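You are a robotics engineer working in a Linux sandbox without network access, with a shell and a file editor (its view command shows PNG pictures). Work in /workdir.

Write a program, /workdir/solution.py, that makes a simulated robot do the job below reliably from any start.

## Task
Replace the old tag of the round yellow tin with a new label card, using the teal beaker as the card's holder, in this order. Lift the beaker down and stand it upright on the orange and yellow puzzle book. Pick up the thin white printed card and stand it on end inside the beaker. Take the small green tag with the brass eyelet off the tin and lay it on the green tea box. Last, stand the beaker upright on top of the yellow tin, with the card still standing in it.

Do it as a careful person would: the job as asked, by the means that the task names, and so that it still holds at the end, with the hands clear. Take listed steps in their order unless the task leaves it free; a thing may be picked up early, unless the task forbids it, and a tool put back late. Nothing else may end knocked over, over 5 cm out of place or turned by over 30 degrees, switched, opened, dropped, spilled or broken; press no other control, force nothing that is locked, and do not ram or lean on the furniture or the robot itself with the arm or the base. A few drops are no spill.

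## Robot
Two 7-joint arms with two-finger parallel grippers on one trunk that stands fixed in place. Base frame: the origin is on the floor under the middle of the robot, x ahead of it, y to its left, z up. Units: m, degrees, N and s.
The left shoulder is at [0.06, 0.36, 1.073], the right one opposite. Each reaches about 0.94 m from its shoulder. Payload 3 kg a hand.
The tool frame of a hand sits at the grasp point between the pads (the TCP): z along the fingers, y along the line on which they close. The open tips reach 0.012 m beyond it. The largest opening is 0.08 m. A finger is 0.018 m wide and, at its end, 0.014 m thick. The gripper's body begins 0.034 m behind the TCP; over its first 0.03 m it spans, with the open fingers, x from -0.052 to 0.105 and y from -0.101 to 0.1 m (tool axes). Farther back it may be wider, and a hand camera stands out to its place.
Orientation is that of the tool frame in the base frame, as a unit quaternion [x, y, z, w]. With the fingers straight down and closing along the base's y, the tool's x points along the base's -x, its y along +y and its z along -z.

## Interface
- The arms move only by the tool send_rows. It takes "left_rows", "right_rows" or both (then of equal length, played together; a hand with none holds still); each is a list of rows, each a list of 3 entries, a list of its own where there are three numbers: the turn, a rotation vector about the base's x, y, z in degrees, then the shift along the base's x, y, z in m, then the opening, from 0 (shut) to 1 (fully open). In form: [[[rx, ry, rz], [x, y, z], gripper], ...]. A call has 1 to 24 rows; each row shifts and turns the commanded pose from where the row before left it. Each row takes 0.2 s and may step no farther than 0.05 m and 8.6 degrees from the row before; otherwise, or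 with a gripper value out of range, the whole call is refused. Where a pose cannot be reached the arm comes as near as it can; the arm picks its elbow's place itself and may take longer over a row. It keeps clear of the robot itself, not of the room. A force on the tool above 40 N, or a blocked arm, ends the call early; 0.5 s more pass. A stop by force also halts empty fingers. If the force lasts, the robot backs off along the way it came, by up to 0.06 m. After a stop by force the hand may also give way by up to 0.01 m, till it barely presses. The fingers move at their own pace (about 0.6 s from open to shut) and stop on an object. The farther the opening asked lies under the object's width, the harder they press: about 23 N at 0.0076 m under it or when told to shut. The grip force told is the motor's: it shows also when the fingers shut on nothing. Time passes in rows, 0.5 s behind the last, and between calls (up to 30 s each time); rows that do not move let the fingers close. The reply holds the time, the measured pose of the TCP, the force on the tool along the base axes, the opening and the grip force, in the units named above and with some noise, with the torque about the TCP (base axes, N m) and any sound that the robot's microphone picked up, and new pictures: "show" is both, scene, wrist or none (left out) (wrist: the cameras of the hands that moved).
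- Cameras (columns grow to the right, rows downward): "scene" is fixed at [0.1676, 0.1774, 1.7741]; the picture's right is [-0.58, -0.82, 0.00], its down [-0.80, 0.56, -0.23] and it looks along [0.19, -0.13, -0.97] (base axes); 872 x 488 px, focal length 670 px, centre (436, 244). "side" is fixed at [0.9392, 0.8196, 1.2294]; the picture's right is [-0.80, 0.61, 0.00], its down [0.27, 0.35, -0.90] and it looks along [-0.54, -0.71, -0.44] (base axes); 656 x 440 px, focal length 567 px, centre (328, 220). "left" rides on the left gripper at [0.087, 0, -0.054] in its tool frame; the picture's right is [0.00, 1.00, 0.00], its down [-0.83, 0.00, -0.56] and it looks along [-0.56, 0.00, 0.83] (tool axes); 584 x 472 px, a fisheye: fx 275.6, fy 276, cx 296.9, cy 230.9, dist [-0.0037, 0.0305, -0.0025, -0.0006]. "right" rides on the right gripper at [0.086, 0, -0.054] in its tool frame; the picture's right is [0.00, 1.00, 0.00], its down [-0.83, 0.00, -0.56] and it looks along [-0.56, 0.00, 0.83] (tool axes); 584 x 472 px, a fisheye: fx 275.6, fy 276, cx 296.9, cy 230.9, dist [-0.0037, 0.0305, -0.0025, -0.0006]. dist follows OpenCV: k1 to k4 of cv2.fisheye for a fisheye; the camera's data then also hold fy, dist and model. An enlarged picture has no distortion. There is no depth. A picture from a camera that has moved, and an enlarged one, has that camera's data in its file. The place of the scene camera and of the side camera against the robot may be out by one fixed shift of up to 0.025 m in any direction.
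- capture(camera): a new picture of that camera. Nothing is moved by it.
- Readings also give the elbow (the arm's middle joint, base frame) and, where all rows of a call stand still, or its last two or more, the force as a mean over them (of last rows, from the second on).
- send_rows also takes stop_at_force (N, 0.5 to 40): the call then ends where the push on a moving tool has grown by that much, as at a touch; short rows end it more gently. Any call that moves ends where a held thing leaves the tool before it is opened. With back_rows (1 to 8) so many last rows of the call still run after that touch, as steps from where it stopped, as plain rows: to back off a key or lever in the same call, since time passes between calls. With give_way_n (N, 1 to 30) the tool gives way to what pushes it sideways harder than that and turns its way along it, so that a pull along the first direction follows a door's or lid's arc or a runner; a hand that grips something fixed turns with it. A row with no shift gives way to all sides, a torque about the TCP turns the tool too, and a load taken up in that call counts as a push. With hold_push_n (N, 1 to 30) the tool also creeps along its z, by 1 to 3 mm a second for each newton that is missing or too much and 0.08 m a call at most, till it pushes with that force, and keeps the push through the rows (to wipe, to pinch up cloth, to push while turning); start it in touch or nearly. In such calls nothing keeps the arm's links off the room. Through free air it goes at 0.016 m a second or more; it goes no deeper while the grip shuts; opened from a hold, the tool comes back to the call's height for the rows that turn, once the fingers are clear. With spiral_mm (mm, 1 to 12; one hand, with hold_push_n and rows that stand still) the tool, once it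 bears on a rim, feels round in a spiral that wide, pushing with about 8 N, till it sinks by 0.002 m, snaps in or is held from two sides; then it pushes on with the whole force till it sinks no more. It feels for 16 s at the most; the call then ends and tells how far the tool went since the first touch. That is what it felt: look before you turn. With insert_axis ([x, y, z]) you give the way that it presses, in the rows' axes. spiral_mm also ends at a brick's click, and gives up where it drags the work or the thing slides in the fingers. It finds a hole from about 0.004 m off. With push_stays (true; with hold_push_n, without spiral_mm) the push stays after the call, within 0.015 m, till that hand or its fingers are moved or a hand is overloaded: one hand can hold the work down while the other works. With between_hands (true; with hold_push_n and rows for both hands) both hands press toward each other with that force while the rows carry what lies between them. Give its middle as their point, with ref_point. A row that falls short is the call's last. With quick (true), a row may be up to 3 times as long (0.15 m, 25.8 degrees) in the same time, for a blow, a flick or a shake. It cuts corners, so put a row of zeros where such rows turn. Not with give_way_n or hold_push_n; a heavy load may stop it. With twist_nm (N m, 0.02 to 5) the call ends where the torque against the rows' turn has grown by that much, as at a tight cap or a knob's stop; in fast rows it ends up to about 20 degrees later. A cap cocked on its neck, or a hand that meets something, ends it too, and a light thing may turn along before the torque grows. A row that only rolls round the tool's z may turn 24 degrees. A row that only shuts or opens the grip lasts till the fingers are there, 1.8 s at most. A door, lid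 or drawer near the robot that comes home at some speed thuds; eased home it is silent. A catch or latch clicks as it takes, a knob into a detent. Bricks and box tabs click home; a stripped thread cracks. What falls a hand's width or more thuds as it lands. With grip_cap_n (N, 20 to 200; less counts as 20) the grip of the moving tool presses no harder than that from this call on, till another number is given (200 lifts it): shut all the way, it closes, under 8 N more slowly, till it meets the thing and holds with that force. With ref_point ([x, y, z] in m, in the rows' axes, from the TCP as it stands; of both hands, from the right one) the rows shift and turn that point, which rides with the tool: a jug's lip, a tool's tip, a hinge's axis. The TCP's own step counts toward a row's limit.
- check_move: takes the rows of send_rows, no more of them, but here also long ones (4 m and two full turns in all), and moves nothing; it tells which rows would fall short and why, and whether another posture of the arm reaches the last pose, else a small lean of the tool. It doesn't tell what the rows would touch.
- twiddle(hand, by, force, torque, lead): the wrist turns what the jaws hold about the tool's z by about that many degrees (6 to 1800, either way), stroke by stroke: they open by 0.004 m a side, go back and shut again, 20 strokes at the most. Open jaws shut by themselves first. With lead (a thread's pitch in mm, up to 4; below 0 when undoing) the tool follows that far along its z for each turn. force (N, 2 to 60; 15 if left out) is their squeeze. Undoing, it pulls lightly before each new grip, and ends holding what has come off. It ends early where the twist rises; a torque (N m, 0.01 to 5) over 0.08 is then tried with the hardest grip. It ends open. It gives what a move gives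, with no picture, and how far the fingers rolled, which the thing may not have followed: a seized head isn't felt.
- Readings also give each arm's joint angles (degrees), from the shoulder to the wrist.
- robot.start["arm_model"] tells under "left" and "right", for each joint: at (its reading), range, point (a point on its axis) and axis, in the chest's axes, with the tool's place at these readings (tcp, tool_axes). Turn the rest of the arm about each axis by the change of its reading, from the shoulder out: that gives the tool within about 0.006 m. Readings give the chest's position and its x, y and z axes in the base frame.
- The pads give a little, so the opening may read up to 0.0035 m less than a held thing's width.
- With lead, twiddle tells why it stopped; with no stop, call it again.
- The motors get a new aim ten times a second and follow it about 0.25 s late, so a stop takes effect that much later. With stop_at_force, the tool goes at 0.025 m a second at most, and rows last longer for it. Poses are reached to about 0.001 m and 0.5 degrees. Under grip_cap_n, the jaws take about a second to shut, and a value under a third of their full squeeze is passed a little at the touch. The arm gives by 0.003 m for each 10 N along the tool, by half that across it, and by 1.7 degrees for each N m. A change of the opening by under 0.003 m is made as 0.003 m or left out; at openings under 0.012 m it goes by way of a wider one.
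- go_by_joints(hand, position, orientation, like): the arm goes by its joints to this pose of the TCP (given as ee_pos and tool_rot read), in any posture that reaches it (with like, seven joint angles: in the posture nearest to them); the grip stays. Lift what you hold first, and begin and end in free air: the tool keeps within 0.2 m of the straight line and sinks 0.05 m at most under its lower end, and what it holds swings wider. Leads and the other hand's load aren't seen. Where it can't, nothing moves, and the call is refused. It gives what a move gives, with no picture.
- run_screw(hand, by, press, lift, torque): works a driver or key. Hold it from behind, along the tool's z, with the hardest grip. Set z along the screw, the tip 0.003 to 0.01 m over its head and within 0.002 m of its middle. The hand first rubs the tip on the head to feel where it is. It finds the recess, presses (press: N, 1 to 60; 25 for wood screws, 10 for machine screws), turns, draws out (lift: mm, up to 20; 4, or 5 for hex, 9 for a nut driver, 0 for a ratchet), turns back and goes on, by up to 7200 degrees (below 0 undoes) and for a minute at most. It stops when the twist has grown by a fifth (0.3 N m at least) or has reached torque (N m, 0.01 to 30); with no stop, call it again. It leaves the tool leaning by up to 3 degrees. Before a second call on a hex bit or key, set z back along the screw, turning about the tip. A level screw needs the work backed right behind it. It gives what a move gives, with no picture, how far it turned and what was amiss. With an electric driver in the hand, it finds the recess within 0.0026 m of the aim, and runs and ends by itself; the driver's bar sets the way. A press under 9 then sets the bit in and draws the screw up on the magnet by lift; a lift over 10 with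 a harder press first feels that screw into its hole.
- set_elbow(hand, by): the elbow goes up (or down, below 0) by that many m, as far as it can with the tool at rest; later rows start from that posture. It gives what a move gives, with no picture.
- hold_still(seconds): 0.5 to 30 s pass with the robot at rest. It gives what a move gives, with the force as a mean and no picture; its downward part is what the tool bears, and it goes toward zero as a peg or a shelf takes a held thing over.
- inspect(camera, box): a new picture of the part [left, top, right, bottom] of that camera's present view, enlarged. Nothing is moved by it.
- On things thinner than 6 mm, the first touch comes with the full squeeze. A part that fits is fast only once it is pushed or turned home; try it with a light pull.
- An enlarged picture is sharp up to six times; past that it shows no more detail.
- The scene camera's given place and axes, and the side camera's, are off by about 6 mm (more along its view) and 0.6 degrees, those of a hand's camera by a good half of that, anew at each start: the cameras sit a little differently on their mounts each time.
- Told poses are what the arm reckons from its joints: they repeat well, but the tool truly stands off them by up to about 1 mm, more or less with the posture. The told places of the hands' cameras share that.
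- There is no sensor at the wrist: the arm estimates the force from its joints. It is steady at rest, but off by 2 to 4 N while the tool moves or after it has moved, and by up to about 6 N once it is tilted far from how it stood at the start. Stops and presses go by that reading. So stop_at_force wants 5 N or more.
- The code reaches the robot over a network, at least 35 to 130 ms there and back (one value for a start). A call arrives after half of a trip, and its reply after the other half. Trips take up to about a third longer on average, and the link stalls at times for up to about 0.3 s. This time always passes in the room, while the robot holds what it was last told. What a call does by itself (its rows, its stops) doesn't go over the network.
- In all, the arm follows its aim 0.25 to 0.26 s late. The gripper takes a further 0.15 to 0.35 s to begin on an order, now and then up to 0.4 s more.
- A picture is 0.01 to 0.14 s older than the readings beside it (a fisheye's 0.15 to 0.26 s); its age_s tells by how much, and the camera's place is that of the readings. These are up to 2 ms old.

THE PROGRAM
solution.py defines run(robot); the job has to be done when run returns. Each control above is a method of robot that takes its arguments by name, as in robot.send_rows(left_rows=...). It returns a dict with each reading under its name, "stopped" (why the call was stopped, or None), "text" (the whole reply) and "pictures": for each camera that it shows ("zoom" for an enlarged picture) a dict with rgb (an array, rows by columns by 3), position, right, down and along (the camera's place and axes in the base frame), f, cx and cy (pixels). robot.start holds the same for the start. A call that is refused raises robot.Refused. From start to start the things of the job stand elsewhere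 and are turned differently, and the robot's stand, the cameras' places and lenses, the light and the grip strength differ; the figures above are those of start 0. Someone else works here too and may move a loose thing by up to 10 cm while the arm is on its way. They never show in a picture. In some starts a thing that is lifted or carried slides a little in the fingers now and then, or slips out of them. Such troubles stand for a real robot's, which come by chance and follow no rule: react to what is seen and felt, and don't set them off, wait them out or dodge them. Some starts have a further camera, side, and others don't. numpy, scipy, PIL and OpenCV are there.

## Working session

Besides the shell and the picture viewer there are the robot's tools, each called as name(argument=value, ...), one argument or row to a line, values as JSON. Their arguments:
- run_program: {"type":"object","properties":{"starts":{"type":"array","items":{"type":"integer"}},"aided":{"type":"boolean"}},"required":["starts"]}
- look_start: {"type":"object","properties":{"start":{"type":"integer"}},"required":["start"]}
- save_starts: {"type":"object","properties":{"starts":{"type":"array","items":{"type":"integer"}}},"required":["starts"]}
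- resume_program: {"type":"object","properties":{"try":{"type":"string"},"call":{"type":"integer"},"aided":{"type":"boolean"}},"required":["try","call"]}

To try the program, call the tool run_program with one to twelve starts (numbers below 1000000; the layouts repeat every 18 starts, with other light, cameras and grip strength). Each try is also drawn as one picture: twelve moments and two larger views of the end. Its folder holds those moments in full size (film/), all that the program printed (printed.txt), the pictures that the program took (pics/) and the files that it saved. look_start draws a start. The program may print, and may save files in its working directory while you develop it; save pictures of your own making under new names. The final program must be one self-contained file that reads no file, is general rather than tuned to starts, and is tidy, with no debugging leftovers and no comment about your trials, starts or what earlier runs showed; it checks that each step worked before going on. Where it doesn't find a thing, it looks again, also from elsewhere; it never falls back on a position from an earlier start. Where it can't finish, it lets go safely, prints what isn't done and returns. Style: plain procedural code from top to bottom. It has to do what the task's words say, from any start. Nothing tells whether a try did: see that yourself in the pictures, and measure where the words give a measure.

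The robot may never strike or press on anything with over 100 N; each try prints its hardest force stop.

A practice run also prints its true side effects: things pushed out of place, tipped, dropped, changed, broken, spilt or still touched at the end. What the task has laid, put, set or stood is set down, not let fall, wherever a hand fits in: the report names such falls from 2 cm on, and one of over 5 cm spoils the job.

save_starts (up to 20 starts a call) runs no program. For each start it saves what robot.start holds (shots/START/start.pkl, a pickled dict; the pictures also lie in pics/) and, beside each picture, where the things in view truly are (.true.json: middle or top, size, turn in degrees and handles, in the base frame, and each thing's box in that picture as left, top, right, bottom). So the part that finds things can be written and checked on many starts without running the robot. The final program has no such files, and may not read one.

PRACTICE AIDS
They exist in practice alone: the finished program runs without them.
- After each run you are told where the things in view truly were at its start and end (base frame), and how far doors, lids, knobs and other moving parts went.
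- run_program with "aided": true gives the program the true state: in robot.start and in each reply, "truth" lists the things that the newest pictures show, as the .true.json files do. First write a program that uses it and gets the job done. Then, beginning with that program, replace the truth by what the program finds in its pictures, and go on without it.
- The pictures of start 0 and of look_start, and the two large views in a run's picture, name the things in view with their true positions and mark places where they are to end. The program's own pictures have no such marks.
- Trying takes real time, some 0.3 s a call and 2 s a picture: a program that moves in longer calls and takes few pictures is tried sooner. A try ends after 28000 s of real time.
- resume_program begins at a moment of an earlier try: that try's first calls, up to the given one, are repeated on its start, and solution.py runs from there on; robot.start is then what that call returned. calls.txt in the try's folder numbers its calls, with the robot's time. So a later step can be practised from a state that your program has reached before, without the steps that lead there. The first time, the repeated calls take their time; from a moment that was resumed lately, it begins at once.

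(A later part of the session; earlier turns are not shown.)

View /workdir/v/b.png

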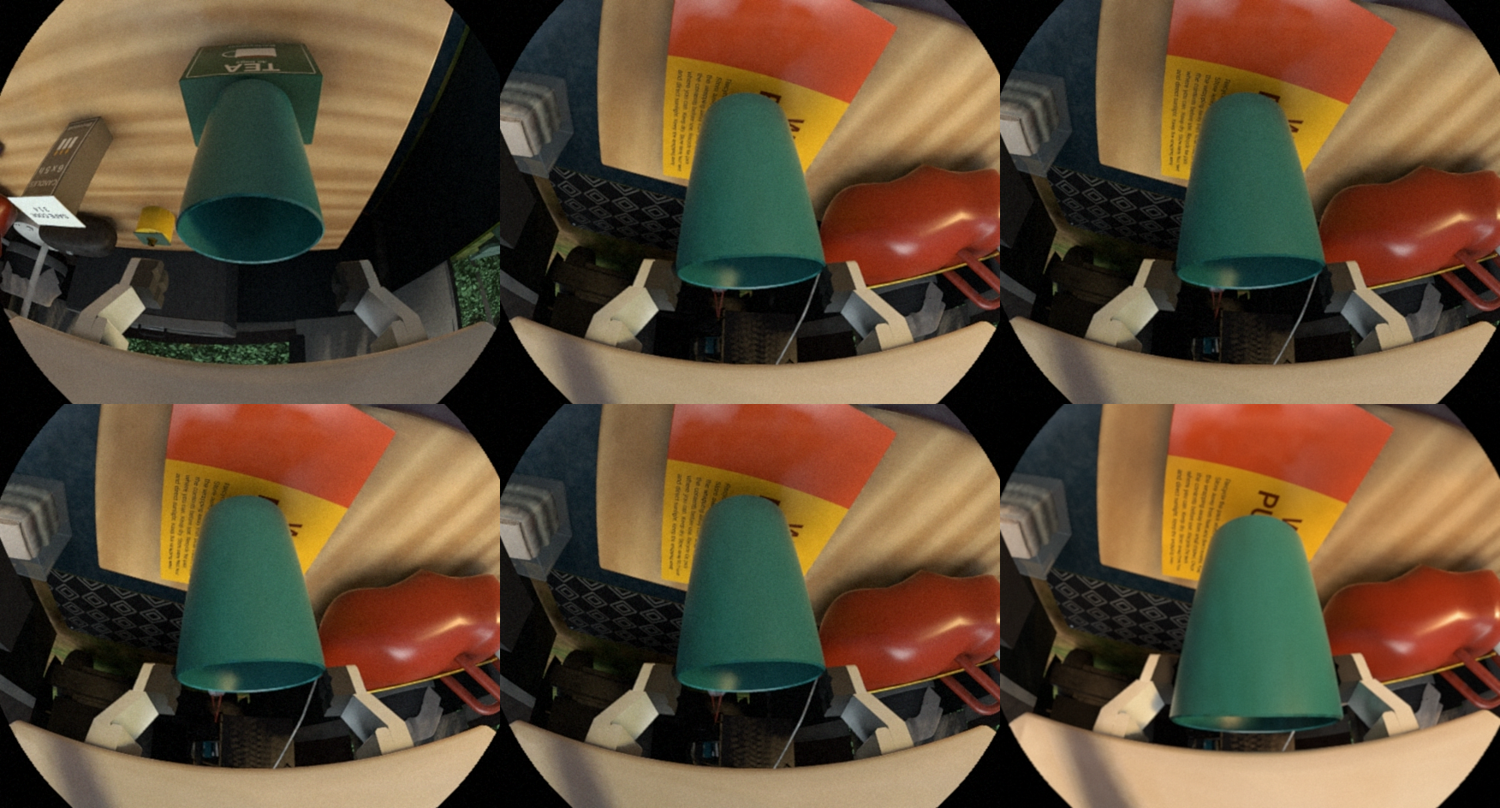

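```bash
cd /workdir; ls; wc -l solution.py src/*; cat build.sh; cat src/p0_head.py
```

```text
build.sh
cl.sh
corr.pkl
corr2.pkl
cs.sh
dev
ed.py
ev.py
fcorr.pkl
final.py
ld.py
lst.py
lv.py
mont.py
pics
px.pkl
runs
shots
sm.sh
solution.py
src
start0
t1.py
t10.py
t11.py
t12.py
t13.py
t14.py
t15.py
t16.py
t17.py
t2.py
t20.py
t21.py
t22.py
t23.py
t24.py
t3.py
t30.py
t31.py
t32.py
t33.py
t34.py
t4.py
t40.py
t41.py
t42.py
t43.py
t44.py
t45.py
t46.py
t5.py
t6.py
t7.py
t8.py
t9.py
v
vis0.py
  1405 solution.py
   102 src/dbg.py
   128 src/p0_head.py
   344 src/p1_see.py
   463 src/p2_move.py
   470 src/p3_steps.py
  2912 total
#!/bin/bash
# build.sh final | build.sh ["[(thing,carry,tilt[,share]),...]" [seed]]
cd /workdir; cat src/p[0-9]*.py > final.py
if [ "$1" = final ]; then cp final.py solution.py; else cat final.py src/dbg.py | sed "s/__FORCE__/${1:-[]}/; s/__SEED__/${2:-0}/g" > solution.py; fi
python -m pyflakes final.py 2>/dev/null; python -c "import ast;ast.parse(open('/workdir/solution.py').read())"; wc -l final.py
"""Re-label the yellow tin: beaker onto the book, card into the beaker, old tag
onto the tea box, beaker with the card onto the tin.

Everything is found with the two hand cameras, by fitting the known outline of
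each thing to the edges of its colour. Lengths are in m, angles in degrees.
"""
from contextlib import suppress
from itertools import product

import cv2
import numpy as np
from scipy import ndimage, optimize
from scipy.spatial.transform import Rotation

STEPS = {
    "book": "stand the beaker on the puzzle book",
    "card": "stand the card in the beaker",
    "tag": "lay the tag on the tea box",
    "tin": "stand the beaker on the tin",
}
ROUNDS = 10  # how often the table is surveyed at the most
FOOTING = {"book": 0.04, "tin": 0.012}  # how far off their middles the beaker may stand
# To set a thing down: how far it may have slid in the fingers, how far beyond its place to feel for it, and by what steps.
LANDING = {"beaker": (0.026, 0.01, 0.002), "card": (0.004, 0.0, 0.001), "tag": (0.011, 0.0, 0.0008)}

UP = np.array([0.0, 0.0, 1.0])
DOWN = np.diag([-1.0, 1.0, -1.0])
HANDS = ("left", "right")
SHOULDER = {"left": np.array([0.06, 0.36, 1.073]), "right": np.array([0.06, -0.36, 1.073])}
PARK = {"left": np.array([0.35, 0.5, 1.15]), "right": np.array([0.25, -0.62, 1.15])}
EASY_POSTURE = {"left": [-20, -45, 0, 146, 0, 79, -20], "right": [-50, -45, 0, 146, 0, 79, -50]}
SURVEY = [
    {"left": (np.array([0.35, 0.5, 1.2]), 0), "right": (np.array([0.35, -0.05, 1.2]), 0)},
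    {"left": (np.array([0.65, 0.45, 1.2]), -15), "right": (np.array([0.62, -0.05, 1.2]), -15)},
    {"left": (np.array([0.35, 0.15, 1.2]), 0), "right": (np.array([0.3, -0.45, 1.2]), 0)},
]
WORKSPACE = np.array([[0.2, -0.7, 0.5], [1.0, 0.75, 0.95]])
MAP_CORNER, MAP_SIZE = np.array([0.0, -0.9]), (115, 180)
MAP_GRID = np.dstack([*np.indices(MAP_SIZE) * 0.01, np.zeros(MAP_SIZE)]) + [*MAP_CORNER, 0]
ROBOT_DECK = (0.18, 0.75)  # how far ahead and how high the robot's own stand reaches

state = {}


class Trouble(Exception):
    """A step did not go as planned; the scene has to be looked at afresh."""


# ---------------------------------------------------------------- geometry

def unit(vector):
    return vector / np.linalg.norm(vector, axis=-1, keepdims=True)


def turn(axis, angle):
    return Rotation.from_euler(axis, angle, degrees=True).as_matrix()


def heading(vector):
    return np.degrees(np.arctan2(vector[1], vector[0]))


def direction(angle):
    return turn("z", angle)[:, 0]


def pointing(yaw, tilt=0.0):
    """Tool axes with the fingers down, then leaning by tilt toward the heading yaw."""
    return turn("z", yaw) @ turn("y", -tilt) @ DOWN


def righting(vector):
    """The least turn that makes a unit vector vertical."""
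    return Rotation.align_vectors([UP], [vector])[0].as_matrix()


def wrap(angle, period=360):
    return (angle + period / 2) % period - period / 2


def lean(vector):
    """Angle between a unit vector and the vertical."""
    return np.degrees(np.arccos(np.clip(vector[2], -1, 1)))


def apart(a, b):
    """Horizontal distance."""
    return np.linalg.norm((a - b)[..., :2], axis=-1)


def block(length, width, height, x=0.0, z=0.0):
    return np.array([[x + i * length / 2, j * width / 2, z + k * height / 2]
                     for i in (-1, 1) for j in (-1, 1) for k in (-1, 1)])


def lathe(*profile):
    angles = np.linspace(0, 2 * np.pi, 48, endpoint=False)
    return np.array([[r * np.cos(a), r * np.sin(a), z] for r, z in profile for a in angles])


EYELET = lathe((0.0107, 0.0015), (0.0068, 0.0127))

# Each thing is a list of convex parts round its middle, each with its colour.
PARTS = {
    "beaker": [(lathe((0.0288, -0.0495), (0.0348, 0.05)), "green")],
    "tin": [(lathe((0.0335, -0.025), (0.035, -0.023), (0.035, 0.023), (0.0335, 0.025)), "yellow")],
    "tea box": [(block(0.1, 0.065, 0.075), "green")],
    "tea box top": [(block(0.1, 0.065, 0.001, z=0.037), "deep green")],
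    "book": [(block(0.13, 0.138, 0.002, 0.034, 0.003), "yellow"), (block(0.068, 0.138, 0.002, -0.065, 0.003), "orange")],
    "card": [(block(0.085, 0.055, 0.0008), "white")],
    "tag": [(EYELET, "brass"), (block(0.0592, 0.0493, 0.002), "green")],
    "eyelet": [(EYELET, "brass")],
}
ON_TABLE = {"book": 0.0045, "tin": 0.025, "tea box": 0.0375}  # how high their middles are
TAG_BASE = 0.0017  # from the middle of the tag's plate down to what it lies on
FLAT = [turn("z", yaw) for yaw in range(0, 180, 15)]
LYING = [turn("z", yaw) @ turn("y", 86.5) for yaw in range(0, 360, 20)]
TURNS = {
    "beaker": [np.eye(3)] + LYING,
    "tin": [np.eye(3)],
    "tea box": FLAT,
    "tea box top": FLAT,
    "book": FLAT + [turn("z", 180) @ flat for flat in FLAT],
    "card": FLAT,
    "tag": FLAT,
    "eyelet": [np.eye(3)],
}
```

```bash
cd /workdir; cat src/p3_steps.py
```

```text
# ---------------------------------------------------------------- the beaker

def beaker_grasp(beaker, hand, swing, tilt, roll=0, along=0.037):
    """The hand's pose with the pads just under the rim and room left for the card, and the way out from there."""
    axis = beaker["axes"][:, 2]
    if upright(beaker):
        axes = pointing(azimuth(hand, beaker["middle"]) + swing, tilt)
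        return beaker["middle"] + (0.037 if "card" in state["done"] else 0.033) * UP, axes, UP
    axes = Rotation.from_rotvec(roll * axis, degrees=True).as_matrix() @ pointing(heading(axis) + swing, tilt)
    return beaker["middle"] + along * axis - 0.003 * axes[:, 2], axes, -axes[:, 2]


def pose_to_stand_beaker(held, spot, swing):
    """The hand's pose that has the held beaker upright with its foot on the spot."""
    axis = held["axes"][:, 2]
    axes = pointing(azimuth(held["hand"], spot) + swing, lean(axis * [1, 1, -1]) * -np.sign(axis[0]))
    axes = righting(axes @ axis) @ axes
    return spot + 0.05 * UP - axes @ held["middle"], axes


def pose_to_lay_beaker(held, spot, swing):
    """The hand's pose that has the held beaker lying on the spot, its mouth turned by swing from the shoulder."""
    axes = held["from"][1]
    axes = turn("z", azimuth(held["hand"], spot) + 180 + swing - heading(axes @ held["axes"][:, 2])) @ axes
    return spot + 0.032 * UP - axes @ held["middle"], axes


def best_beaker_move(ways, pose_at, spots):
    """Each way is a cost, a grip and a swing at the goal; each hand has its spot to bring the beaker to."""
    beaker, space, options = place_of("beaker"), free_space("beaker"), []
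    for (cost, grip, swing), hand in product(ways, HANDS):
        grasp, axes, out = beaker_grasp(beaker, hand, *grip)
        goal, goal_axes = pose_at(in_hand(hand, beaker, grasp, axes), spots[hand], swing)
        options.append({
            "hand": hand, "grip": grip, "swing": swing, "spot": spots[hand], "pose at": pose_at,
            "poses": [(grasp + 0.15 * out, axes), (grasp, axes),
                      (goal + 0.05 * UP, goal_axes), (goal - 0.01 * UP, goal_axes)],
            "cost": cost + stretch(hand, grasp, goal) + crowding(space, goal, goal_axes)
            + max(crowding(space, grasp + back * out, axes) for back in (0, 0.03, 0.06))})
    return first_reachable(options, "beaker")


def plan_beaker_move(support):
    """A way to stand the beaker on the support, or in the open if none is given.

    If it lies so that no hand can right it, a way to lay it in the open.
    """
    clearings = {hand: clearing("beaker", 0.15, 0.2 * stretch(hand, MAP_GRID)) for hand in HANDS}
    spots = dict.fromkeys(HANDS, top_of(support)) if support else clearings
    if upright(place_of("beaker")):
        grips = product((0, 30, -30, 60, -60, 90, -90), (20, 30, 8))
        ways = [(abs(swing) / 40 + abs(tilt - 20) / 10, (swing, tilt), 0) for swing, tilt in grips]
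        return best_beaker_move(ways, pose_to_stand_beaker, spots)
    with suppress(Trouble):
        grips = product(((0, -45), (0, -35), (180, 30), (180, 15)), (0, 14, -14))
        ways = [(abs(roll) / 25 + abs(aside) / 100 + (45 - abs(tilt)) / 50, (swing, tilt, roll), swing + aside)
                for ((swing, tilt), roll), aside in product(grips, (0, 45, -45, 80, -80))]
        return best_beaker_move(ways, pose_to_stand_beaker, spots)
    grips = product((0, 180), (-35, -20, 0, 20), (0, 12, -12, 22, -22), (0.03, 0.0, -0.03))
    ways = [(abs(grip[2]) / 25 + abs(swing) / 90, grip, swing) for grip, swing in product(grips, (0, 90, -90, 180))]
    return best_beaker_move(ways, pose_to_lay_beaker, clearings)


def pick_beaker(support):
    """Returns the plan for the move."""
    for _ in range(4):
        plan = plan_beaker_move(support)
        hand, views = plan["hand"], []
        park(other(hand))
        set_grip(hand, 0.08)
        for back, go in ((0.15, travel), (0.045, move)):
            grasp, axes, out = beaker_grasp(place_of("beaker"), hand, *plan["grip"])
            go(hand, grasp + back * out, axes)
            views.append(look(hand))
            if not locate_beaker(views):
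                break
        else:
            break
    else:
        raise Trouble("the beaker does not stay where it is")
    grasp, axes, out = beaker_grasp(place_of("beaker"), hand, *plan["grip"])
    move(hand, grasp + 0.045 * out, axes)
    if move(hand, grasp, axes, step=0.004, feel=8) and (hand_pose(hand)[0] - grasp) @ out > 0.004:
        raise Trouble("the hand met something on its way to the beaker")
    if not 0.052 < set_grip(hand, 0) < 0.075:
        raise Trouble("the fingers did not close on the beaker")
    take_hold(hand, "beaker")
    return plan


def put_beaker_aside(plan):
    put_down(*plan["pose at"](state["held"], plan["spot"], plan["swing"]))
    raise Trouble("the beaker had to be put in the open first")


def stand_beaker_on(support):
    plan = pick_beaker(support)
    hand = plan["hand"]
    if plan["pose at"] is pose_to_lay_beaker:
        put_beaker_aside(plan)
    for _ in range(4):
        position, axes = pose_to_stand_beaker(state["held"], top_of(support), plan["swing"])
        travel(hand, position + 0.05 * UP, axes)
        leaning = lean(-axes[:, 2])
        if leaning > 35 or locate(support, [look(hand)]):  # a hand that leans so far cannot see the support
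            position, axes = pose_to_stand_beaker(state["held"], top_of(support), plan["swing"])
            if set_down(hand, position, axes):
                break
    else:
        raise Trouble(f"the beaker found no footing on the {support}")
    let_go(0.08)
    shift_hand(hand, 0.14 * UP)
    if leaning > 25:
        move(hand, top_of("beaker") + 0.125 * UP, pointing(azimuth(hand, position), 20))
    view = look(hand)
    locate_beaker([view])
    with suppress(Trouble):
        locate(support, [without(view, corners_of("beaker", place_of("beaker")))], place_of(support)["middle"][2])
    if not stands_on(support, FOOTING[support]):
        raise Trouble(f"the beaker does not stand well on the {support}")
    if "card" in state["done"]:
        card_in_beaker(view)


# ---------------------------------------------------------------- the card

def level_hand(along, side):
    """Tool axes with the fingers along a level direction, closing up and down."""
    return np.column_stack([np.cross(side * UP, along), side * UP, along])


def look_down_on_card(hand):
    middle = place_of("card")["middle"]
    yaw = azimuth(hand, middle)
    park(other(hand))
    travel(hand, middle + 0.15 * UP + 0.03 * direction(yaw), pointing(yaw))
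    return look(hand)


def slide_card(hand, poses):
    """Press the fingertips on the card at the first of these poses of theirs, and slide it through the others."""
    spot, axes = poses[0]
    travel(hand, spot + 0.045 * UP, axes)
    if abs(feel_down(hand, spot + 0.012 * UP, axes, 0.01, 0.002)) > 0.007:
        raise Trouble("the fingertips did not meet the card")
    play({hand: still(hand, 6)}, hold_push_n=8)
    start = hand_pose(hand)[0]
    with suppress(Trouble):
        play({hand: rows_through(hand, [(point - spot + start, axes) for point, axes in poses[1:]], 0.007)})
    state["places"]["card"]["middle"] = place_of("card")["middle"] + (hand_pose(hand)[0] - start) * [1, 1, 0]
    shift_hand(hand, 0.05 * UP)


def slide_card_toward(hand, goal):
    """Slide the card a stretch further over the table, round what is in the way."""
    card, space, options = place_of("card"), free_space("card"), []
    way = downhill(sliding_effort(goal, card["middle"][2]), card["middle"], 8)[::2]
    for swing, offset in product(range(-180, 180, 15), product((0, -0.028, 0.028), (0, -0.014, 0.014), [0])):
        axes, spots = pointing(azimuth(hand, way[0]) + swing), way + card["axes"] @ offset
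        options.append({
            "hand": hand, "way": [(spot, axes) for spot in spots],
            "poses": [(spots[0] + 0.15 * UP, axes)] + [(spot + 0.004 * UP, axes) for spot in spots],
            "cost": abs(swing) / 200 + 20 * np.linalg.norm(offset)
            + max(crowding(space, spot + 0.005 * UP, axes) for spot in spots)})
    plan = first_reachable(options, "card")
    set_grip(hand, 0)
    slide_card(hand, plan["way"])


def slide_card_over_edge():
    """A card that lies flat cannot be pinched: slide it till its end sticks out over a side edge of the table."""
    top = state["table top"]
    to_side = 0.01 * np.minimum(top.cumsum(axis=1), top[:, ::-1].cumsum(axis=1)[:, ::-1])
    goal = clearing("card", 0.08, 2 * abs(to_side - 0.09) + 0.2 * abs(MAP_GRID[..., 0] - 0.36))
    outward = direction(90 * np.sign(goal[1]))
    for _ in range(20):
        hand = HANDS[int(place_of("card")["middle"][1] < 0)]
        view = look_down_on_card(hand)
        if apart(place_of("card")["middle"], goal) > 0.08:
            locate("card", [view])
            slide_card_toward(hand, goal)
            continue
        locate("card", [view], state["table"])
        middle, askew = place_of("card")["middle"], wrap(heading(place_of("card")["axes"][:, 0]) - 90, 180)
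        state["perch"] = table_edge(view, middle, outward) - 0.03 * outward
        if abs(askew) < 8 and (middle - state["perch"]) @ outward > 0.001:
            return park(hand)
        set_grip(hand, 0.04)
        slide_card(hand, [(middle, pointing(askew)), (middle, DOWN), (state["perch"] + 0.01 * outward, DOWN)])
    raise Trouble("the card does not slide to the table's edge")


def free_fallen_card():
    """Take the beaker away from a card that lies by it or may lean on it, and bring a card that lies flat to an edge."""
    card = state["places"].get("card")
    state["card missed"] = 0 if card else state["card missed"] + 1
    fallen = card and card["middle"][2] < state["table"] + 0.1
    if "book" in state["done"]:
        if state["card missed"] in (2, 3) or fallen and apart(card["middle"], top_of("beaker")) < 0.1:
            put_beaker_aside(pick_beaker(None))
    if fallen:
        slide_card_over_edge()


def pinch_card_end(card, hand, axes, overhang):
    """Pinch the end that sticks out, draw the card further out, and take it again deep between the pads."""
    along = axes[:, 2]
    grasp = card["middle"] - 0.0465 * along + 0.0005 * UP
    draw = np.clip(0.0305 - overhang, 0.0, 0.018)
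    move(hand, grasp - 0.025 * along, axes)
    if draw > 0.003:
        move(hand, grasp, axes, step=0.008)
        set_grip(hand, 0)
        move(hand, grasp + 0.002 * UP, axes)
        move(hand, grasp + 0.002 * UP - draw * along, axes, step=0.006)
        grasp, card["middle"] = grasp - draw * along, card["middle"] - draw * along
        move(hand, grasp, axes)
        set_grip(hand, 0.02)
    move(hand, grasp + 0.018 * along, axes, step=0.008)
    set_grip(hand, 0)


def pick_card():
    for _ in range(4):
        card, space, rim = place_of("card"), free_space("card"), top_of("beaker")
        options = []
        for hand, end, side in product(HANDS, (1, -1), (1, -1)):
            along = end * unit(card["axes"][:, 0] * [1, 1, 0])
            axes, grasp = level_hand(along, side), card["middle"] - 0.0465 * along
            above = pointing(azimuth(hand, card["middle"]))
            options.append({
                "hand": hand, "axes": axes, "above": above,
                "poses": [(card["middle"] + 0.15 * UP, above), (grasp - 0.03 * along + 0.17 * UP, axes),
                          (grasp - 0.03 * along, axes), (grasp, axes), (grasp + 0.12 * UP, axes),
                          (rim + 0.09 * UP, pointing(azimuth(hand, rim)))],
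                "cost": Rotation.from_matrix(axes @ above.T).magnitude() + apart(rim, SHOULDER[hand])
                + crowding(space, grasp - 0.03 * along, axes)})
        plan = first_reachable(options, "card")
        hand = plan["hand"]
        set_grip(hand, 0.02)
        far = look_down_on_card(hand)
        if not locate("card", [far]):
            continue
        card = place_of("card")
        along = unit(card["axes"][:, 0] * [1, 1, 0]) * np.sign(card["axes"][:, 0] @ plan["axes"][:, 2])
        axes = level_hand(along, np.sign(plan["axes"][2, 1]))
        ready = card["middle"] - 0.0765 * along
        move(hand, ready + 0.17 * UP, axes)
        if not reachable(hand, [(ready, axes), (ready + 0.03 * along, axes)]):
            flip_wrist(hand)
        move(hand, ready + 0.04 * UP, axes)
        near = look(hand)
        card = fit("card", [far, near], card["axes"], card["middle"])
        if likeness("card", [near], card["axes"], card["middle"][None], 0.002)[0] > 0.5:
            break
        shift_hand(hand, 0.13 * UP)
    else:
        raise Trouble("the card does not stay where it is")
    state["places"]["card"] = card
    if state["perch"] is None or apart(card["middle"], state["perch"]) > 0.03:
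        state["perch"] = card["middle"]
    pinch_card_end(card, hand, axes, 0.0125 + (state["perch"] - card["middle"]) @ along)
    take_hold(hand, "card")
    shift_hand(hand, 0.02 * UP, step=0.01)
    travel(hand, card["middle"] + 0.13 * UP, plan["above"])


def lower_card_into_beaker():
    """The other hand's camera looks on from the side, to tell how the card sits in the fingers."""
    hand = state["held"]["hand"]
    helper = other(hand)
    facing = -65 if helper == "left" else 90
    for _ in range(5):
        rim = top_of("beaker")
        axes = pointing(azimuth(hand, rim) + wrap(facing + 90 - azimuth(hand, rim), 180))
        travel(hand, rim + 0.1 * UP, axes)
        if not locate_beaker([look(hand)]):
            park(helper)
            continue
        middle, rim = place_of("beaker")["middle"], top_of("beaker")
        travel(helper, rim - 0.27 * direction(facing) + 0.17 * UP, pointing(facing, 25))
        beside = look(helper)
        error = middle - fit("beaker", [beside], np.eye(3), middle, keep_level=True)["middle"]
        sight = unit(middle - beside["eye"])
        if np.linalg.norm(error) > 0.015:
            continue
        beside["eye"] = beside["eye"] + error - sight * (error @ sight)
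        card = card_in_fingers(beside, *hand_pose(hand))
        if card["score"] < 0.78:  # not seen well: go by how it was taken
            card = {"axes": np.eye(3), "middle": state["held"]["middle"]}
        axes = righting(-axes @ card["axes"][:, 2]) @ axes
        position = rim + (0.0425 - 0.073) * UP - axes @ card["middle"]
        move(hand, position + 0.083 * UP, axes)
        if not move(hand, position, axes, step=0.005, feel=5) or hand_pose(hand)[0][2] < position[2] + 0.015:
            break
    else:
        raise Trouble("the card does not go into the beaker")


def pinch_card_in_beaker():
    """A card that has fallen into the beaker is taken by its upper edge, to be stood down properly."""
    hand = min(HANDS, key=lambda hand: stretch(hand, top_of("beaker")))
    yaw = natural = azimuth(hand, top_of("beaker"))
    park(other(hand))
    set_grip(hand, 0.012)
    for height in (0.14, 0.1):
        travel(hand, top_of("beaker") + height * UP, pointing(yaw))
        edge = card_in_beaker(look(hand))
        yaw = natural + wrap(edge["yaw"] - natural, 180)
    grasp = np.r_[edge["middle"][:2], top_of("beaker")[2] - 0.003]
    move(hand, grasp + 0.035 * UP, pointing(yaw))
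    move(hand, grasp, step=0.002, feel=5)
    set_grip(hand, 0)
    state["places"]["card"] = {"middle": grasp - 0.04 * UP, "axes": pointing(yaw) @ turn("y", 90) @ turn("x", 90)}
    take_hold(hand, "card")
    shift_hand(hand, 0.012 * UP, step=0.004)
    shift_hand(hand, -0.011 * UP, step=0.002, feel=5)


def card_in_beaker(view):
    """The upper edge of the card in the beaker."""
    locate_beaker([view])
    edge = card_top_edge([view], place_of("beaker"))
    if edge["score"] < 1.2:
        state["done"].discard("card")
        raise Trouble("the card is not to be seen in the beaker")
    return edge


def put_card_in_beaker():
    if "card" in state["places"]:
        pick_card()
        lower_card_into_beaker()
    else:
        pinch_card_in_beaker()
    hand = state["held"]["hand"]
    let_go(0.008)
    del state["places"]["card"]
    shift_hand(hand, 0.04 * UP, step=0.01)
    shift_hand(hand, 0.1 * UP)
    card_in_beaker(look(hand))


# ---------------------------------------------------------------- the tag

def pick_tag():
    for _ in range(4):
        space = free_space("tag")
        grasp, goal = place_of("tag")["middle"] + 0.0152 * UP, top_of("tea box") + 0.017 * UP
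        options = []
        for hand, tilt, swing in product(HANDS, (0, 6, 11), range(-180, 180, 15)):
            axes, goal_axes = pointing(azimuth(hand, grasp) + swing, tilt), pointing(azimuth(hand, goal), tilt)
            options.append({
                "hand": hand, "axes": axes,
                "poses": [(grasp + 0.13 * UP, axes), (grasp, axes),
                          (goal + 0.08 * UP, goal_axes), (goal - 0.01 * UP, goal_axes)],
                "cost": tilt / 10 + abs(swing) / 60 + crowding(space, grasp, axes) + stretch(hand, grasp, goal)})
        plan = first_reachable(options, "tag")
        hand, axes = plan["hand"], plan["axes"]
        park(other(hand))
        set_grip(hand, 0.032)
        travel(hand, grasp + 0.13 * UP, axes)
        far = look(hand)
        if locate("tag", [far]):
            move(hand, place_of("tag")["middle"] + 0.05 * UP, axes)
            if locate("tag", [far, look(hand)]):
                break
    else:
        raise Trouble("the tag does not stay where it is")
    grasp = place_of("tag")["middle"] + 0.0152 * UP
    move(hand, grasp + 0.014 * UP, axes)
    if move(hand, grasp, axes, step=0.002, feel=6) and hand_pose(hand)[0][2] > grasp[2] + 0.004:
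        raise Trouble("the hand met something on its way down to the tag")
    if not 0.008 < set_grip(hand, 0) < 0.018:
        raise Trouble("the fingers did not close on the eyelet")
    take_hold(hand, "tag")


def pose_to_lay_tag():
    """The hand's pose that has the held tag flat on the middle of the tea box, squared with it."""
    held, top = state["held"], top_of("tea box")
    axes = held["from"][1]
    axes = turn("z", azimuth(held["hand"], top) - heading(axes[:, 1]) + 90) @ axes
    axes = turn("z", wrap(heading(place_of("tea box")["axes"][:, 0]) - heading(axes @ held["axes"][:, 0]), 90)) @ axes
    return top + (TAG_BASE + 0.0015) * UP - axes @ held["middle"], axes


def lay_tag_on_tea_box():
    pick_tag()
    hand = state["held"]["hand"]
    for _ in range(4):
        position, axes = pose_to_lay_tag()
        travel(hand, position + 0.05 * UP + 0.02 * direction(azimuth(hand, position)), axes)
        if locate("tea box", [look(hand)]) and set_down(hand, *pose_to_lay_tag()):
            break
    else:
        raise Trouble("the tag found no footing on the tea box")
    let_go(0.03)
    shift_hand(hand, 0.1 * UP)
    find_tag_on_tea_box([look(hand)], 0.6)
    if not lies_on_tea_box(0.02):
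        raise Trouble("the tag does not lie on the tea box")


# ---------------------------------------------------------------- the job

def back_off():
    """After trouble: put back what is held, and bring both hands out from among the things."""
    if state["held"]:
        put_down(*state["held"]["from"])
    for hand in HANDS:
        position, axes = hand_pose(hand)
        if position[2] < 0.95:
            set_grip(hand, min(0.08, opening_of(hand) + 0.012))
            back = position - 0.035 * axes[:, 2] * (abs(axes[2, 2]) < 0.5)
            play({hand: rows_through(hand, [(back, axes), (back + 0.08 * UP, axes)], 0.035)})


def review():
    """Take back the steps that the survey shows to be undone."""
    done, places = state["done"], state["places"]
    if "card" in places:
        done -= {"card", "tin"}
    if "tag" in places and not lies_on_tea_box(0.03):
        done -= {"tag"}
    if "beaker" in places and not stands_on("tin", 0.03):
        done -= {"tin"}
    if "beaker" in places and "card" not in done and not stands_on("book", 0.06):
        done -= {"book", "tin"}


def run(robot):
    state.clear()
    state.update({
        "robot": robot, "readings": dict(robot.start), "grip": {hand: 1.0 for hand in HANDS}, "cameras": {},
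        "table": None, "clutter": None, "stand": None, "perch": None, "card missed": 0,
        "places": {}, "held": None, "done": set(), "plans": [], "failed": [],
    })
    done = state["done"]
    for round_number in range(ROUNDS):
        try:
            back_off()
            survey(round_number)
            review()
            if len(done) == len(STEPS):
                break
            if "card" not in done:
                free_fallen_card()
            for step in STEPS:
                if step not in done:
                    if step == "card":
                        put_card_in_beaker()
                    elif step == "tag":
                        lay_tag_on_tea_box()
                    else:
                        stand_beaker_on(step)
                    done.add(step)
                    park(*HANDS)
        except (Trouble, robot.Refused) as trouble:
            print("Trouble:", trouble)
            state["failed"] += state["plans"][-1:]
            state["plans"].clear()
    with suppress(Trouble, robot.Refused):
        back_off()
        park(*HANDS)
    for step, words in STEPS.items():
        if step not in done:
            print("Not done:", words)
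```

```bash
cd /workdir; cat src/p2_move.py
```

```text
def height_map(skip=None):
    """The clutter, with the things of the job where they were last seen."""
    heights = state["clutter"].copy()
    for name, pose in state["places"].items():
        corners = corners_of(name, pose)
        under = footprint(corners)
        if name != skip:
            heights[under] = np.maximum(heights[under], corners[:, 2].max())
    return heights


def hand_points(opening=None):
    """Points on the underside of the hand in tool axes; with the fingers, if their opening is given."""
    body = np.mgrid[-0.05:0.051:0.02, -0.1:0.101:0.02, -0.064:-0.033:0.03].reshape(3, -1).T
    camera = np.mgrid[0.065:0.106:0.02, -0.04:0.041:0.02, -0.084:-0.033:0.05].reshape(3, -1).T
    parts = [body, camera, lathe((0.055, -0.1), (0.06, -0.16), (0.06, -0.22))[::4]]
    if opening is not None:
        parts.append([[x, side * (opening / 2 + y), z] for x in (-0.009, 0.009) for side in (-1, 1)
                      for y, z in ((0, 0.011), (0.014, 0.011), (0.027, -0.022))])
    return np.vstack(parts)


def free_space(skip):
    """For each voxel over the map, how far off the nearest thing is; below zero inside things."""
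    heights = height_map(skip)
    heights[~state["table top"] & (heights <= state["table"])] = 0.0
    solid = state["table"] + 0.01 * np.arange(-4.5, 40) < heights[..., None]
    return 0.01 * np.where(solid, 0.5 - ndimage.distance_transform_edt(solid), ndimage.distance_transform_edt(~solid) - 0.5)


def crowding(space, position, axes):
    """A cost that grows as the hand's body comes near to things, and is prohibitive where it would run into them."""
    index = (hand_points() @ axes.T + position - np.r_[MAP_CORNER, state["table"] - 0.045]) / 0.01
    room = ndimage.map_coordinates(space, index.T, order=1, mode="nearest")
    return 120 * max(0.0, 0.025 - room.min()) + 400 * np.maximum(0.0, -room).sum() + 100 * (room.min() < -0.014)


def clearing(skip, inset, costs):
    """The spot at least so far inside the table's edge that has the most room, less a cost for each cell."""
    top = state["table top"]
    bare = (height_map(skip) < state["table"] + 0.025) & ~footprint(corners_of("book", place_of("book")))
    room = 0.01 * ndimage.distance_transform_edt(~top | bare)
    worth = np.where(0.01 * ndimage.distance_transform_edt(top) >= inset, np.minimum(room, 0.14) - costs, -np.inf)
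    return MAP_GRID[np.unravel_index(worth.argmax(), MAP_SIZE)] + state["table"] * UP


def sliding_effort(goal, level):
    """For each cell, how hard it is to slide the card from there to the goal."""
    def overlap(heights, points):
        return np.maximum(0, heights[cells(MAP_GRID[:, :, None] + points)] - level - points[:, 2]).sum(axis=2)

    heights = ndimage.maximum_filter(height_map("card"), 3)
    of_hand = np.min([overlap(heights, hand_points() @ pointing(yaw).T + 0.006 * UP) for yaw in range(0, 360, 30)], axis=0)
    of_card = overlap(np.where(state["table top"], heights, level + 0.03), lathe((0.025, 0.004), (0.05, 0.004))[::4])
    toll, effort = 0.01 + 200 * (of_hand + of_card), np.full(MAP_SIZE, 1e9)
    effort[cells(goal)] = 0
    for _ in range(200):
        effort = np.minimum(effort, ndimage.grey_erosion(effort, structure=-np.hypot(*np.mgrid[-1:2, -1:2])) + toll)
    return effort


def downhill(effort, start, count):
    """So many steps from a point toward where the effort is zero."""
    way, neighbours = [start], 0.01 * np.mgrid[-1:2, -1:2, :1].reshape(3, -1).T
    for _ in range(count):
        way.append(way[-1] + neighbours[effort[cells(way[-1] + neighbours)].argmin()])
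    return np.array(way)


# ---------------------------------------------------------------- moving

def hand_pose(hand):
    readings = state["readings"]
    return np.array(readings[hand + "_ee_pos"]), Rotation.from_quat(readings[hand + "_tool_rot"]).as_matrix()


def opening_of(hand):
    return state["readings"][hand + "_opening"]


def holds(hand):
    return bool(state["held"]) and state["held"]["hand"] == hand


def other(hand):
    return HANDS[hand == "left"]


def azimuth(hand, point):
    return heading(point - SHOULDER[hand])


def stretch(hand, *points):
    """A cost for points that are awkwardly near to the shoulder or far from it."""
    return np.max([abs(apart(point, SHOULDER[hand]) - 0.58) for point in points], axis=0)


def row(hand, start, goal, share=1.0):
    spin = Rotation.from_matrix(goal[1] @ start[1].T).as_rotvec(degrees=True)
    return [(spin * share).tolist(), ((goal[0] - start[0]) * share).tolist(), state["grip"][hand]]


def still(hand, count):
    return [[[0, 0, 0], [0, 0, 0], state["grip"][hand]]] * count


def rows_through(hand, poses, step):
    rows = []
    for start, goal in zip([hand_pose(hand)] + poses, poses):
        spin, shift, _ = row(hand, start, goal)
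        count = int(np.ceil(max(np.linalg.norm(shift) / step, np.linalg.norm(spin) / 7, 0.5)))
        rows += [row(hand, start, goal, 1 / count)] * count
    return rows


def play(rows, **options):
    """Send each hand's rows; returns the last reply. Any stop but a touch that was asked for is trouble."""
    length = max(len(each) for each in rows.values())
    rows = {hand: each + still(hand, length - len(each)) for hand, each in rows.items()}
    for first in range(0, length, 24):
        batch = {hand + "_rows": each[first:first + 24] for hand, each in rows.items()}
        reply = state["robot"].send_rows(**batch, **options)
        state["readings"].update(reply)
        stopped, held = reply["stopped"] or "", state["held"]
        if held and ("left the tool" in stopped or opening_of(held["hand"]) < max(held["width"] - 0.006, 0.00025)):
            state["held"] = None
            raise Trouble(f"the {held['name']} is no longer in the fingers")
        if "stop_at_force" in options and "force" in stopped:
            break
        if stopped:
            raise Trouble(stopped)
    return reply


def move(hand, position, axes=None, step=0.035, feel=None):
    """A straight move. With feel (N) it ends at a touch, and tells whether there was one."""
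    goal = position, hand_pose(hand)[1] if axes is None else axes
    options = {"stop_at_force": feel} if feel else {}
    for _ in range(2):
        if play({hand: rows_through(hand, [goal], step)}, **options)["stopped"]:
            return True
        if is_at(hand, goal):
            return False
    raise Trouble(f"the {hand} hand cannot reach {np.round(position, 3)}")


def is_at(hand, pose):
    spin, shift, _ = row(hand, hand_pose(hand), pose)
    return np.linalg.norm(shift) < 0.005 and np.linalg.norm(spin) < 2.5


def shift_hand(hand, by, **options):
    return move(hand, hand_pose(hand)[0] + by, **options)


def route(hand, position, axes, bow):
    """A way to a pose that passes above everything, bowed sideways by so much; a load stays as low as it can.

    Returns a cost, which is low for a low way over the bare table, and the positions and axes.
    """
    start, start_axes = hand_pose(hand)
    points = hand_points(opening_of(hand))
    if holds(hand):
        points = np.vstack([points, corners_of(state["held"]["name"], state["held"])])
    spin = Rotation.from_matrix(axes @ start_axes.T).as_rotvec()
    count = int(max(apart(start, position) / 0.013, np.degrees(np.linalg.norm(spin)) / 3.3) / 2 + 1) * 2
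    shares = np.linspace(0, 1, count + 1)[:, None]
    spots = start + shares * (position - start) + bow * np.sin(np.pi * shares) * np.cross(UP, position - start)
    turns = Rotation.from_rotvec(shares * spin).as_matrix() @ start_axes
    heights = ndimage.maximum_filter(height_map(), 3)
    swept = points @ turns.transpose(0, 2, 1) + (spots * [1, 1, 0])[:, None]
    levels = ndimage.maximum_filter1d((heights[cells(swept)] - swept[..., 2]).max(axis=1), 5) + 0.025
    near_goal = apart(spots, position) < 0.17  # what stands at the goal may have been moved meanwhile
    levels = np.maximum(levels, near_goal * (position[2] - 0.02) if holds(hand) else spots[:, 2])
    levels[[0, -1]] = np.maximum(levels[[0, -1]], spots[[0, -1], 2])
    spots[:, 2] = (levels - 0.012 * count * abs(shares - shares.T)).max(axis=1)
    below = ndimage.maximum_filter(np.minimum(heights, state["table"] + 0.04), 5)
    brink = ~ndimage.binary_erosion(state["table top"], iterations=8)
    return (spots[:, 2] + (below + 0.2 * brink)[cells(spots)]).mean() + 0.03 * abs(bow), spots, turns


def travel(hand, position, axes):
    bows = np.linspace(-0.24, 0.24, 13) if holds(hand) else [0.0]
    _, spots, turns = min((route(hand, position, axes, bow) for bow in bows), key=lambda way: way[0])
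    if spots[0, 2] > hand_pose(hand)[0][2] + 0.002:
        move(hand, spots[0])
    play({hand: rows_through(hand, list(zip(spots[2::2], turns[2::2])), 0.04)})
    for goal in (spots[-1], position):
        if not is_at(hand, (goal, axes)):
            move(hand, goal, axes)


def reachable(hand, poses):
    path = [hand_pose(hand)] + poses
    try:
        reply = state["robot"].check_move(**{hand + "_rows": [row(hand, a, b) for a, b in zip(path, path[1:])]})
    except state["robot"].Refused:
        return False
    return "every row is in reach" in reply["text"]


def first_reachable(options, what):
    """Of plans with a cost, a hand and poses, the cheapest that the arm can follow. One that has failed costs more."""
    for plan, failed in product(options, state["failed"]):
        grasps = zip(plan["poses"][1], failed["poses"][1])
        if plan["hand"] == failed["hand"] and all(np.allclose(*pair, atol=0.03) for pair in grasps):
            plan["cost"] += 1.0
    for plan in sorted(options, key=lambda plan: plan["cost"])[:80]:
        if plan["cost"] < 25 and reachable(plan["hand"], plan["poses"]):
            state["plans"].append(plan)
            return plan
    raise Trouble(f"no hand can get at the {what}")


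def change_posture(hand, position, axes, like):
    with suppress(state["robot"].Refused):
        state["readings"].update(state["robot"].go_by_joints(
            hand=hand, position=position.tolist(), orientation=Rotation.from_matrix(axes).as_quat().tolist(), like=like))


def flip_wrist(hand):
    """Bend the wrist the other way, with the tool a little higher."""
    *arm, roll, bend, spin = state["readings"][hand + "_joint angles"]
    shift_hand(hand, 0.04 * UP)
    change_posture(hand, *hand_pose(hand), [*arm, wrap(roll + 180), -bend, wrap(spin + 180)])


def park(*hands):
    """Raise each hand, and bring it out of the way in an easy posture; it opens with its next move."""
    for hand in hands:
        for share in (0.0, 0.25, 0.5, 1.0):
            position, axes = hand_pose(hand)
            if is_at(hand, (PARK[hand], DOWN)):
                break
            inward = max(0.0, apart(position, SHOULDER[hand]) - 0.7) * direction(azimuth(hand, position))
            above = np.r_[position[:2] - inward[:2], max(position[2], 1.02)]
            if share or position[2] < 1.0:
                play({hand: rows_through(hand, [(above, axes), (above + share * (PARK[hand] - above), axes)], 0.04)})
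            change_posture(hand, PARK[hand], DOWN, EASY_POSTURE[hand])
        if not is_at(hand, (PARK[hand], DOWN)):
            move(hand, PARK[hand], DOWN)
        state["grip"][hand] = 1.0


def set_grip(hand, opening):
    """Returns how far the fingers stand apart afterwards."""
    state["grip"][hand] = opening / 0.08
    play({hand: still(hand, 1)})
    return opening_of(hand)


def in_hand(hand, pose, position, axes):
    """A thing's pose in tool axes, if the hand takes it at this position."""
    return {"hand": hand, "from": (position, axes),
            "axes": axes.T @ pose["axes"], "middle": (pose["middle"] - position) @ axes}


def take_hold(hand, name):
    held = in_hand(hand, state["places"].pop(name), *hand_pose(hand))
    state["held"] = {**held, "name": name, "width": opening_of(hand)}


def let_go(opening):
    held, state["held"] = state["held"], None
    position, axes = hand_pose(held["hand"])
    state["places"][held["name"]] = {"axes": axes @ held["axes"], "middle": position + axes @ held["middle"]}
    set_grip(held["hand"], opening)


def feel_down(hand, position, axes, beyond, step):
    """Go down to a touch that is expected at this position, or so far beyond; returns how high above it the hand ends.

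    The force reading drifts, so an early touch counts only if the hand then gets no lower.
    """
    last = np.inf
    while move(hand, position - beyond * UP, axes, step=step, feel=6):
        height = hand_pose(hand)[0][2] - position[2]
        if height < 0.003 or last - height < 0.0015:
            break
        last = height
    return hand_pose(hand)[0][2] - position[2]


def set_down(hand, position, axes):
    """Lower the load to where the hand would be at this position; tells whether it has come to rest there."""
    slack, beyond, step = LANDING[state["held"]["name"]]
    move(hand, position + (slack + 0.003) * UP, axes, step=0.012)
    return -0.007 < feel_down(hand, position, axes, beyond, step) < slack


def put_down(position, axes):
    """Put the held thing down with the hand at this pose, or else on whatever is under it, and let go."""
    hand, width, rests = state["held"]["hand"], state["held"]["width"], False
    with suppress(Trouble):
        travel(hand, position + 0.03 * UP, axes)
        rests = set_down(hand, position, axes)
    if state["held"] and not rests:
        with suppress(Trouble):
            move(hand, np.r_[hand_pose(hand)[0][:2], state["table"]], step=0.004, feel=6)
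    if state["held"]:
        let_go(min(0.08, width + 0.02))


# ---------------------------------------------------------------- looking

def without(view, corners):
    """The view, less the part that this body hides."""
    free = view["colours"]["free"] * ~ndimage.maximum_filter(silhouette(view, corners), 13)
    return {**view, "colours": {**view["colours"], "free": free}}


def look(hand):
    view = develop(raw_view(play({hand: still(hand, 3)}, show="wrist"), hand))
    if holds(hand):
        return without(view, corners_of(state["held"]["name"], state["held"]) @ view["tool"].T + view["tcp"])
    return view


def around(middle, reach, height):
    return np.array([middle - [reach, reach, height], middle + [reach, reach, height]])


def locate(name, views, level=None):
    """Find a thing again in close views, near where it was last seen; tells whether it has stayed there.

    Where the level of its middle is known, only its place on that level is looked for.
    """
    last = place_of(name)
    if name == "tag" and lies_on_tea_box(0.06):
        locate("tea box", views)
        find_tag_on_tea_box(views, 0.6)
    else:
        model = "tea box top" if name == "tea box" else name
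        turns = ([np.eye(3)] if upright(last) else LYING) if name == "beaker" else None
        box = around(last["middle"], 0.12, 0.02) if level is None else around(np.r_[last["middle"][:2], level], 0.12, 0.0)
        pose = search(model, views[-1:], box, turns, last=last)
        if not pose or pose["score"] < 0.45:
            raise Trouble(f"the {name} is not where it was")
        if len(views) > 1 and likeness(model, views[:1], pose["axes"], pose["middle"][None], 0.005)[0] > 0.45:
            pose = max((fit(model, views, guess["axes"], guess["middle"], level is not None) for guess in (pose, last)),
                       key=lambda fitted: fitted["score"])
        state["places"][name] = pose
    return apart(place_of(name)["middle"], last["middle"]) < 0.02


def locate_beaker(views):
    """As locate; a beaker on the book or the tin mirrors their colour, so its level is taken from them."""
    levels = [top_of(support)[2] + 0.0495 for support in FOOTING if stands_on(support, 0.06)]
    return locate("beaker", views, levels[0] if levels else None)


def survey_views(round_number):
    """Pictures of the whole table from high up, from new places each round."""
    aside = np.array([(0, 0, 0), (0, 0.04, -0.04), (-0.04, -0.05, 0)][round_number % 3])
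    views = []
    park(*HANDS)
    for stop in SURVEY:
        play({hand: rows_through(hand, [(position + aside, pointing(0, tilt))], 0.04)
              for hand, (position, tilt) in stop.items()})
        reply = play({hand: still(hand, 3) for hand in HANDS}, show="wrist")
        views += [raw_view(reply, hand) for hand in HANDS]
    park(*HANDS)
    return views


def slab(low, high):
    """The part of the workspace between two heights."""
    return np.array([[*WORKSPACE[0, :2], low], [*WORKSPACE[1, :2], high]])


def calibrate(views):
    """Learn the hand cameras' true places and colours, and the table's height, from the survey's pictures."""
    def learn(turns):
        for hand in HANDS:
            own = [view for view in views if view["hand"] == hand]
            own[0]["axes"] = turns[hand].T @ own[0]["told axes"]
            state["cameras"][hand] = {"turn": turns[hand], "shift": camera_shift(own), "cast": colour_cast(own)}
        for view in views:
            develop(view)

    learn({hand: np.eye(3) for hand in HANDS})
    book = search("book", views, WORKSPACE, TURNS["book"][::2])
    if not book or book["score"] < 0.4:
        raise Trouble("the book is not to be seen")
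    card = search("card", views, slab(book["middle"][2], book["middle"][2] + 0.2))
    learn(camera_turns(views, {"book": book, "card": card} if card and card["score"] > 0.7 else {"book": book}))
    state["table"] = fit("book", views, book["axes"], book["middle"])["middle"][2] - ON_TABLE["book"]


def survey(round_number):
    """Find all things of the job anew, and map what stands round them."""
    views = survey_views(round_number)
    if state["table"] is None:
        calibrate(views)
    views, table, places = [develop(view) for view in views], state["table"], {}

    def find(name, low, high, least, turns=None, taken=()):
        spheres = [(places[each]["middle"], radius) for each, radius in taken if each in places]
        pose = search(name, views, slab(low, high), turns, spheres, state["places"].get(name) if name in ON_TABLE else None)
        if pose and pose["score"] > max(least, places.get(name, {"score": 0})["score"]):
            places[name] = pose

    for name, height in ON_TABLE.items():
        find(name, table + height, table + height, 0.4, taken=[("book", 0.1)])
    find("beaker", table + 0.04, table + 0.14, 0.45, [np.eye(3)], [("tea box", 0.055)])
    find("beaker", table + 0.02, table + 0.05, 0.5, LYING, [("tea box", 0.06)])
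    find("card", table - 0.005, table + 0.2, 0.8)
    find("tag", table - 0.005, table + 0.1, 0.6, taken=[("tea box", 0.065)])
    state["places"] = places
    if "tag" not in places and "tea box" in places:
        find_tag_on_tea_box(views, 0.4)
    clutter, state["table top"] = carve(views, table, places.get("book"))
    if state["clutter"] is not None:
        clutter = np.where(state["clutter"] > table + 0.02, np.minimum(clutter, state["clutter"]), clutter)
    for name, pose in places.items():
        corners = corners_of(name, pose)
        near = footprint(corners, 2 if name in ("book", "tea box", "beaker") else 1)
        clutter[near] = np.minimum(clutter[near], table if name != "card" else corners[:, 2].min())
        if name == "card" and pose["middle"][2] > table + 0.03:
            state["stand"] = corners
    if state["stand"] is not None:
        clutter[footprint(state["stand"])] = state["stand"][:, 2].min()
    state["clutter"] = clutter


def find_tag_on_tea_box(views, least):
    """Green on green, the tag shows by its eyelet alone."""
    eyelet = search("eyelet", views, around(top_of("tea box") + TAG_BASE * UP, 0.05, 0.0))
    state["places"].pop("tag", None)
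    if eyelet and eyelet["score"] > least:
        state["places"]["tag"] = eyelet


def place_of(name):
    if name not in state["places"]:
        raise Trouble(f"the {name} is not to be seen")
    return state["places"][name]


def top_of(name):
    pose = place_of(name)
    return np.r_[pose["middle"][:2], corners_of(name, pose)[:, 2].max()]


def upright(pose):
    return lean(pose["axes"][:, 2]) < 12


def rests_on(name, height, support, within):
    """Is the thing's middle that high above the support's top, and within that distance of its middle?"""
    if name not in state["places"] or support not in state["places"]:
        return False
    middle, top = place_of(name)["middle"], top_of(support)
    return abs(middle[2] - height - top[2]) < 0.015 and apart(middle, top) < within


def stands_on(support, within):
    return rests_on("beaker", 0.05, support, within) and upright(place_of("beaker"))


def lies_on_tea_box(within):
    return rests_on("tag", TAG_BASE, "tea box", within)
```

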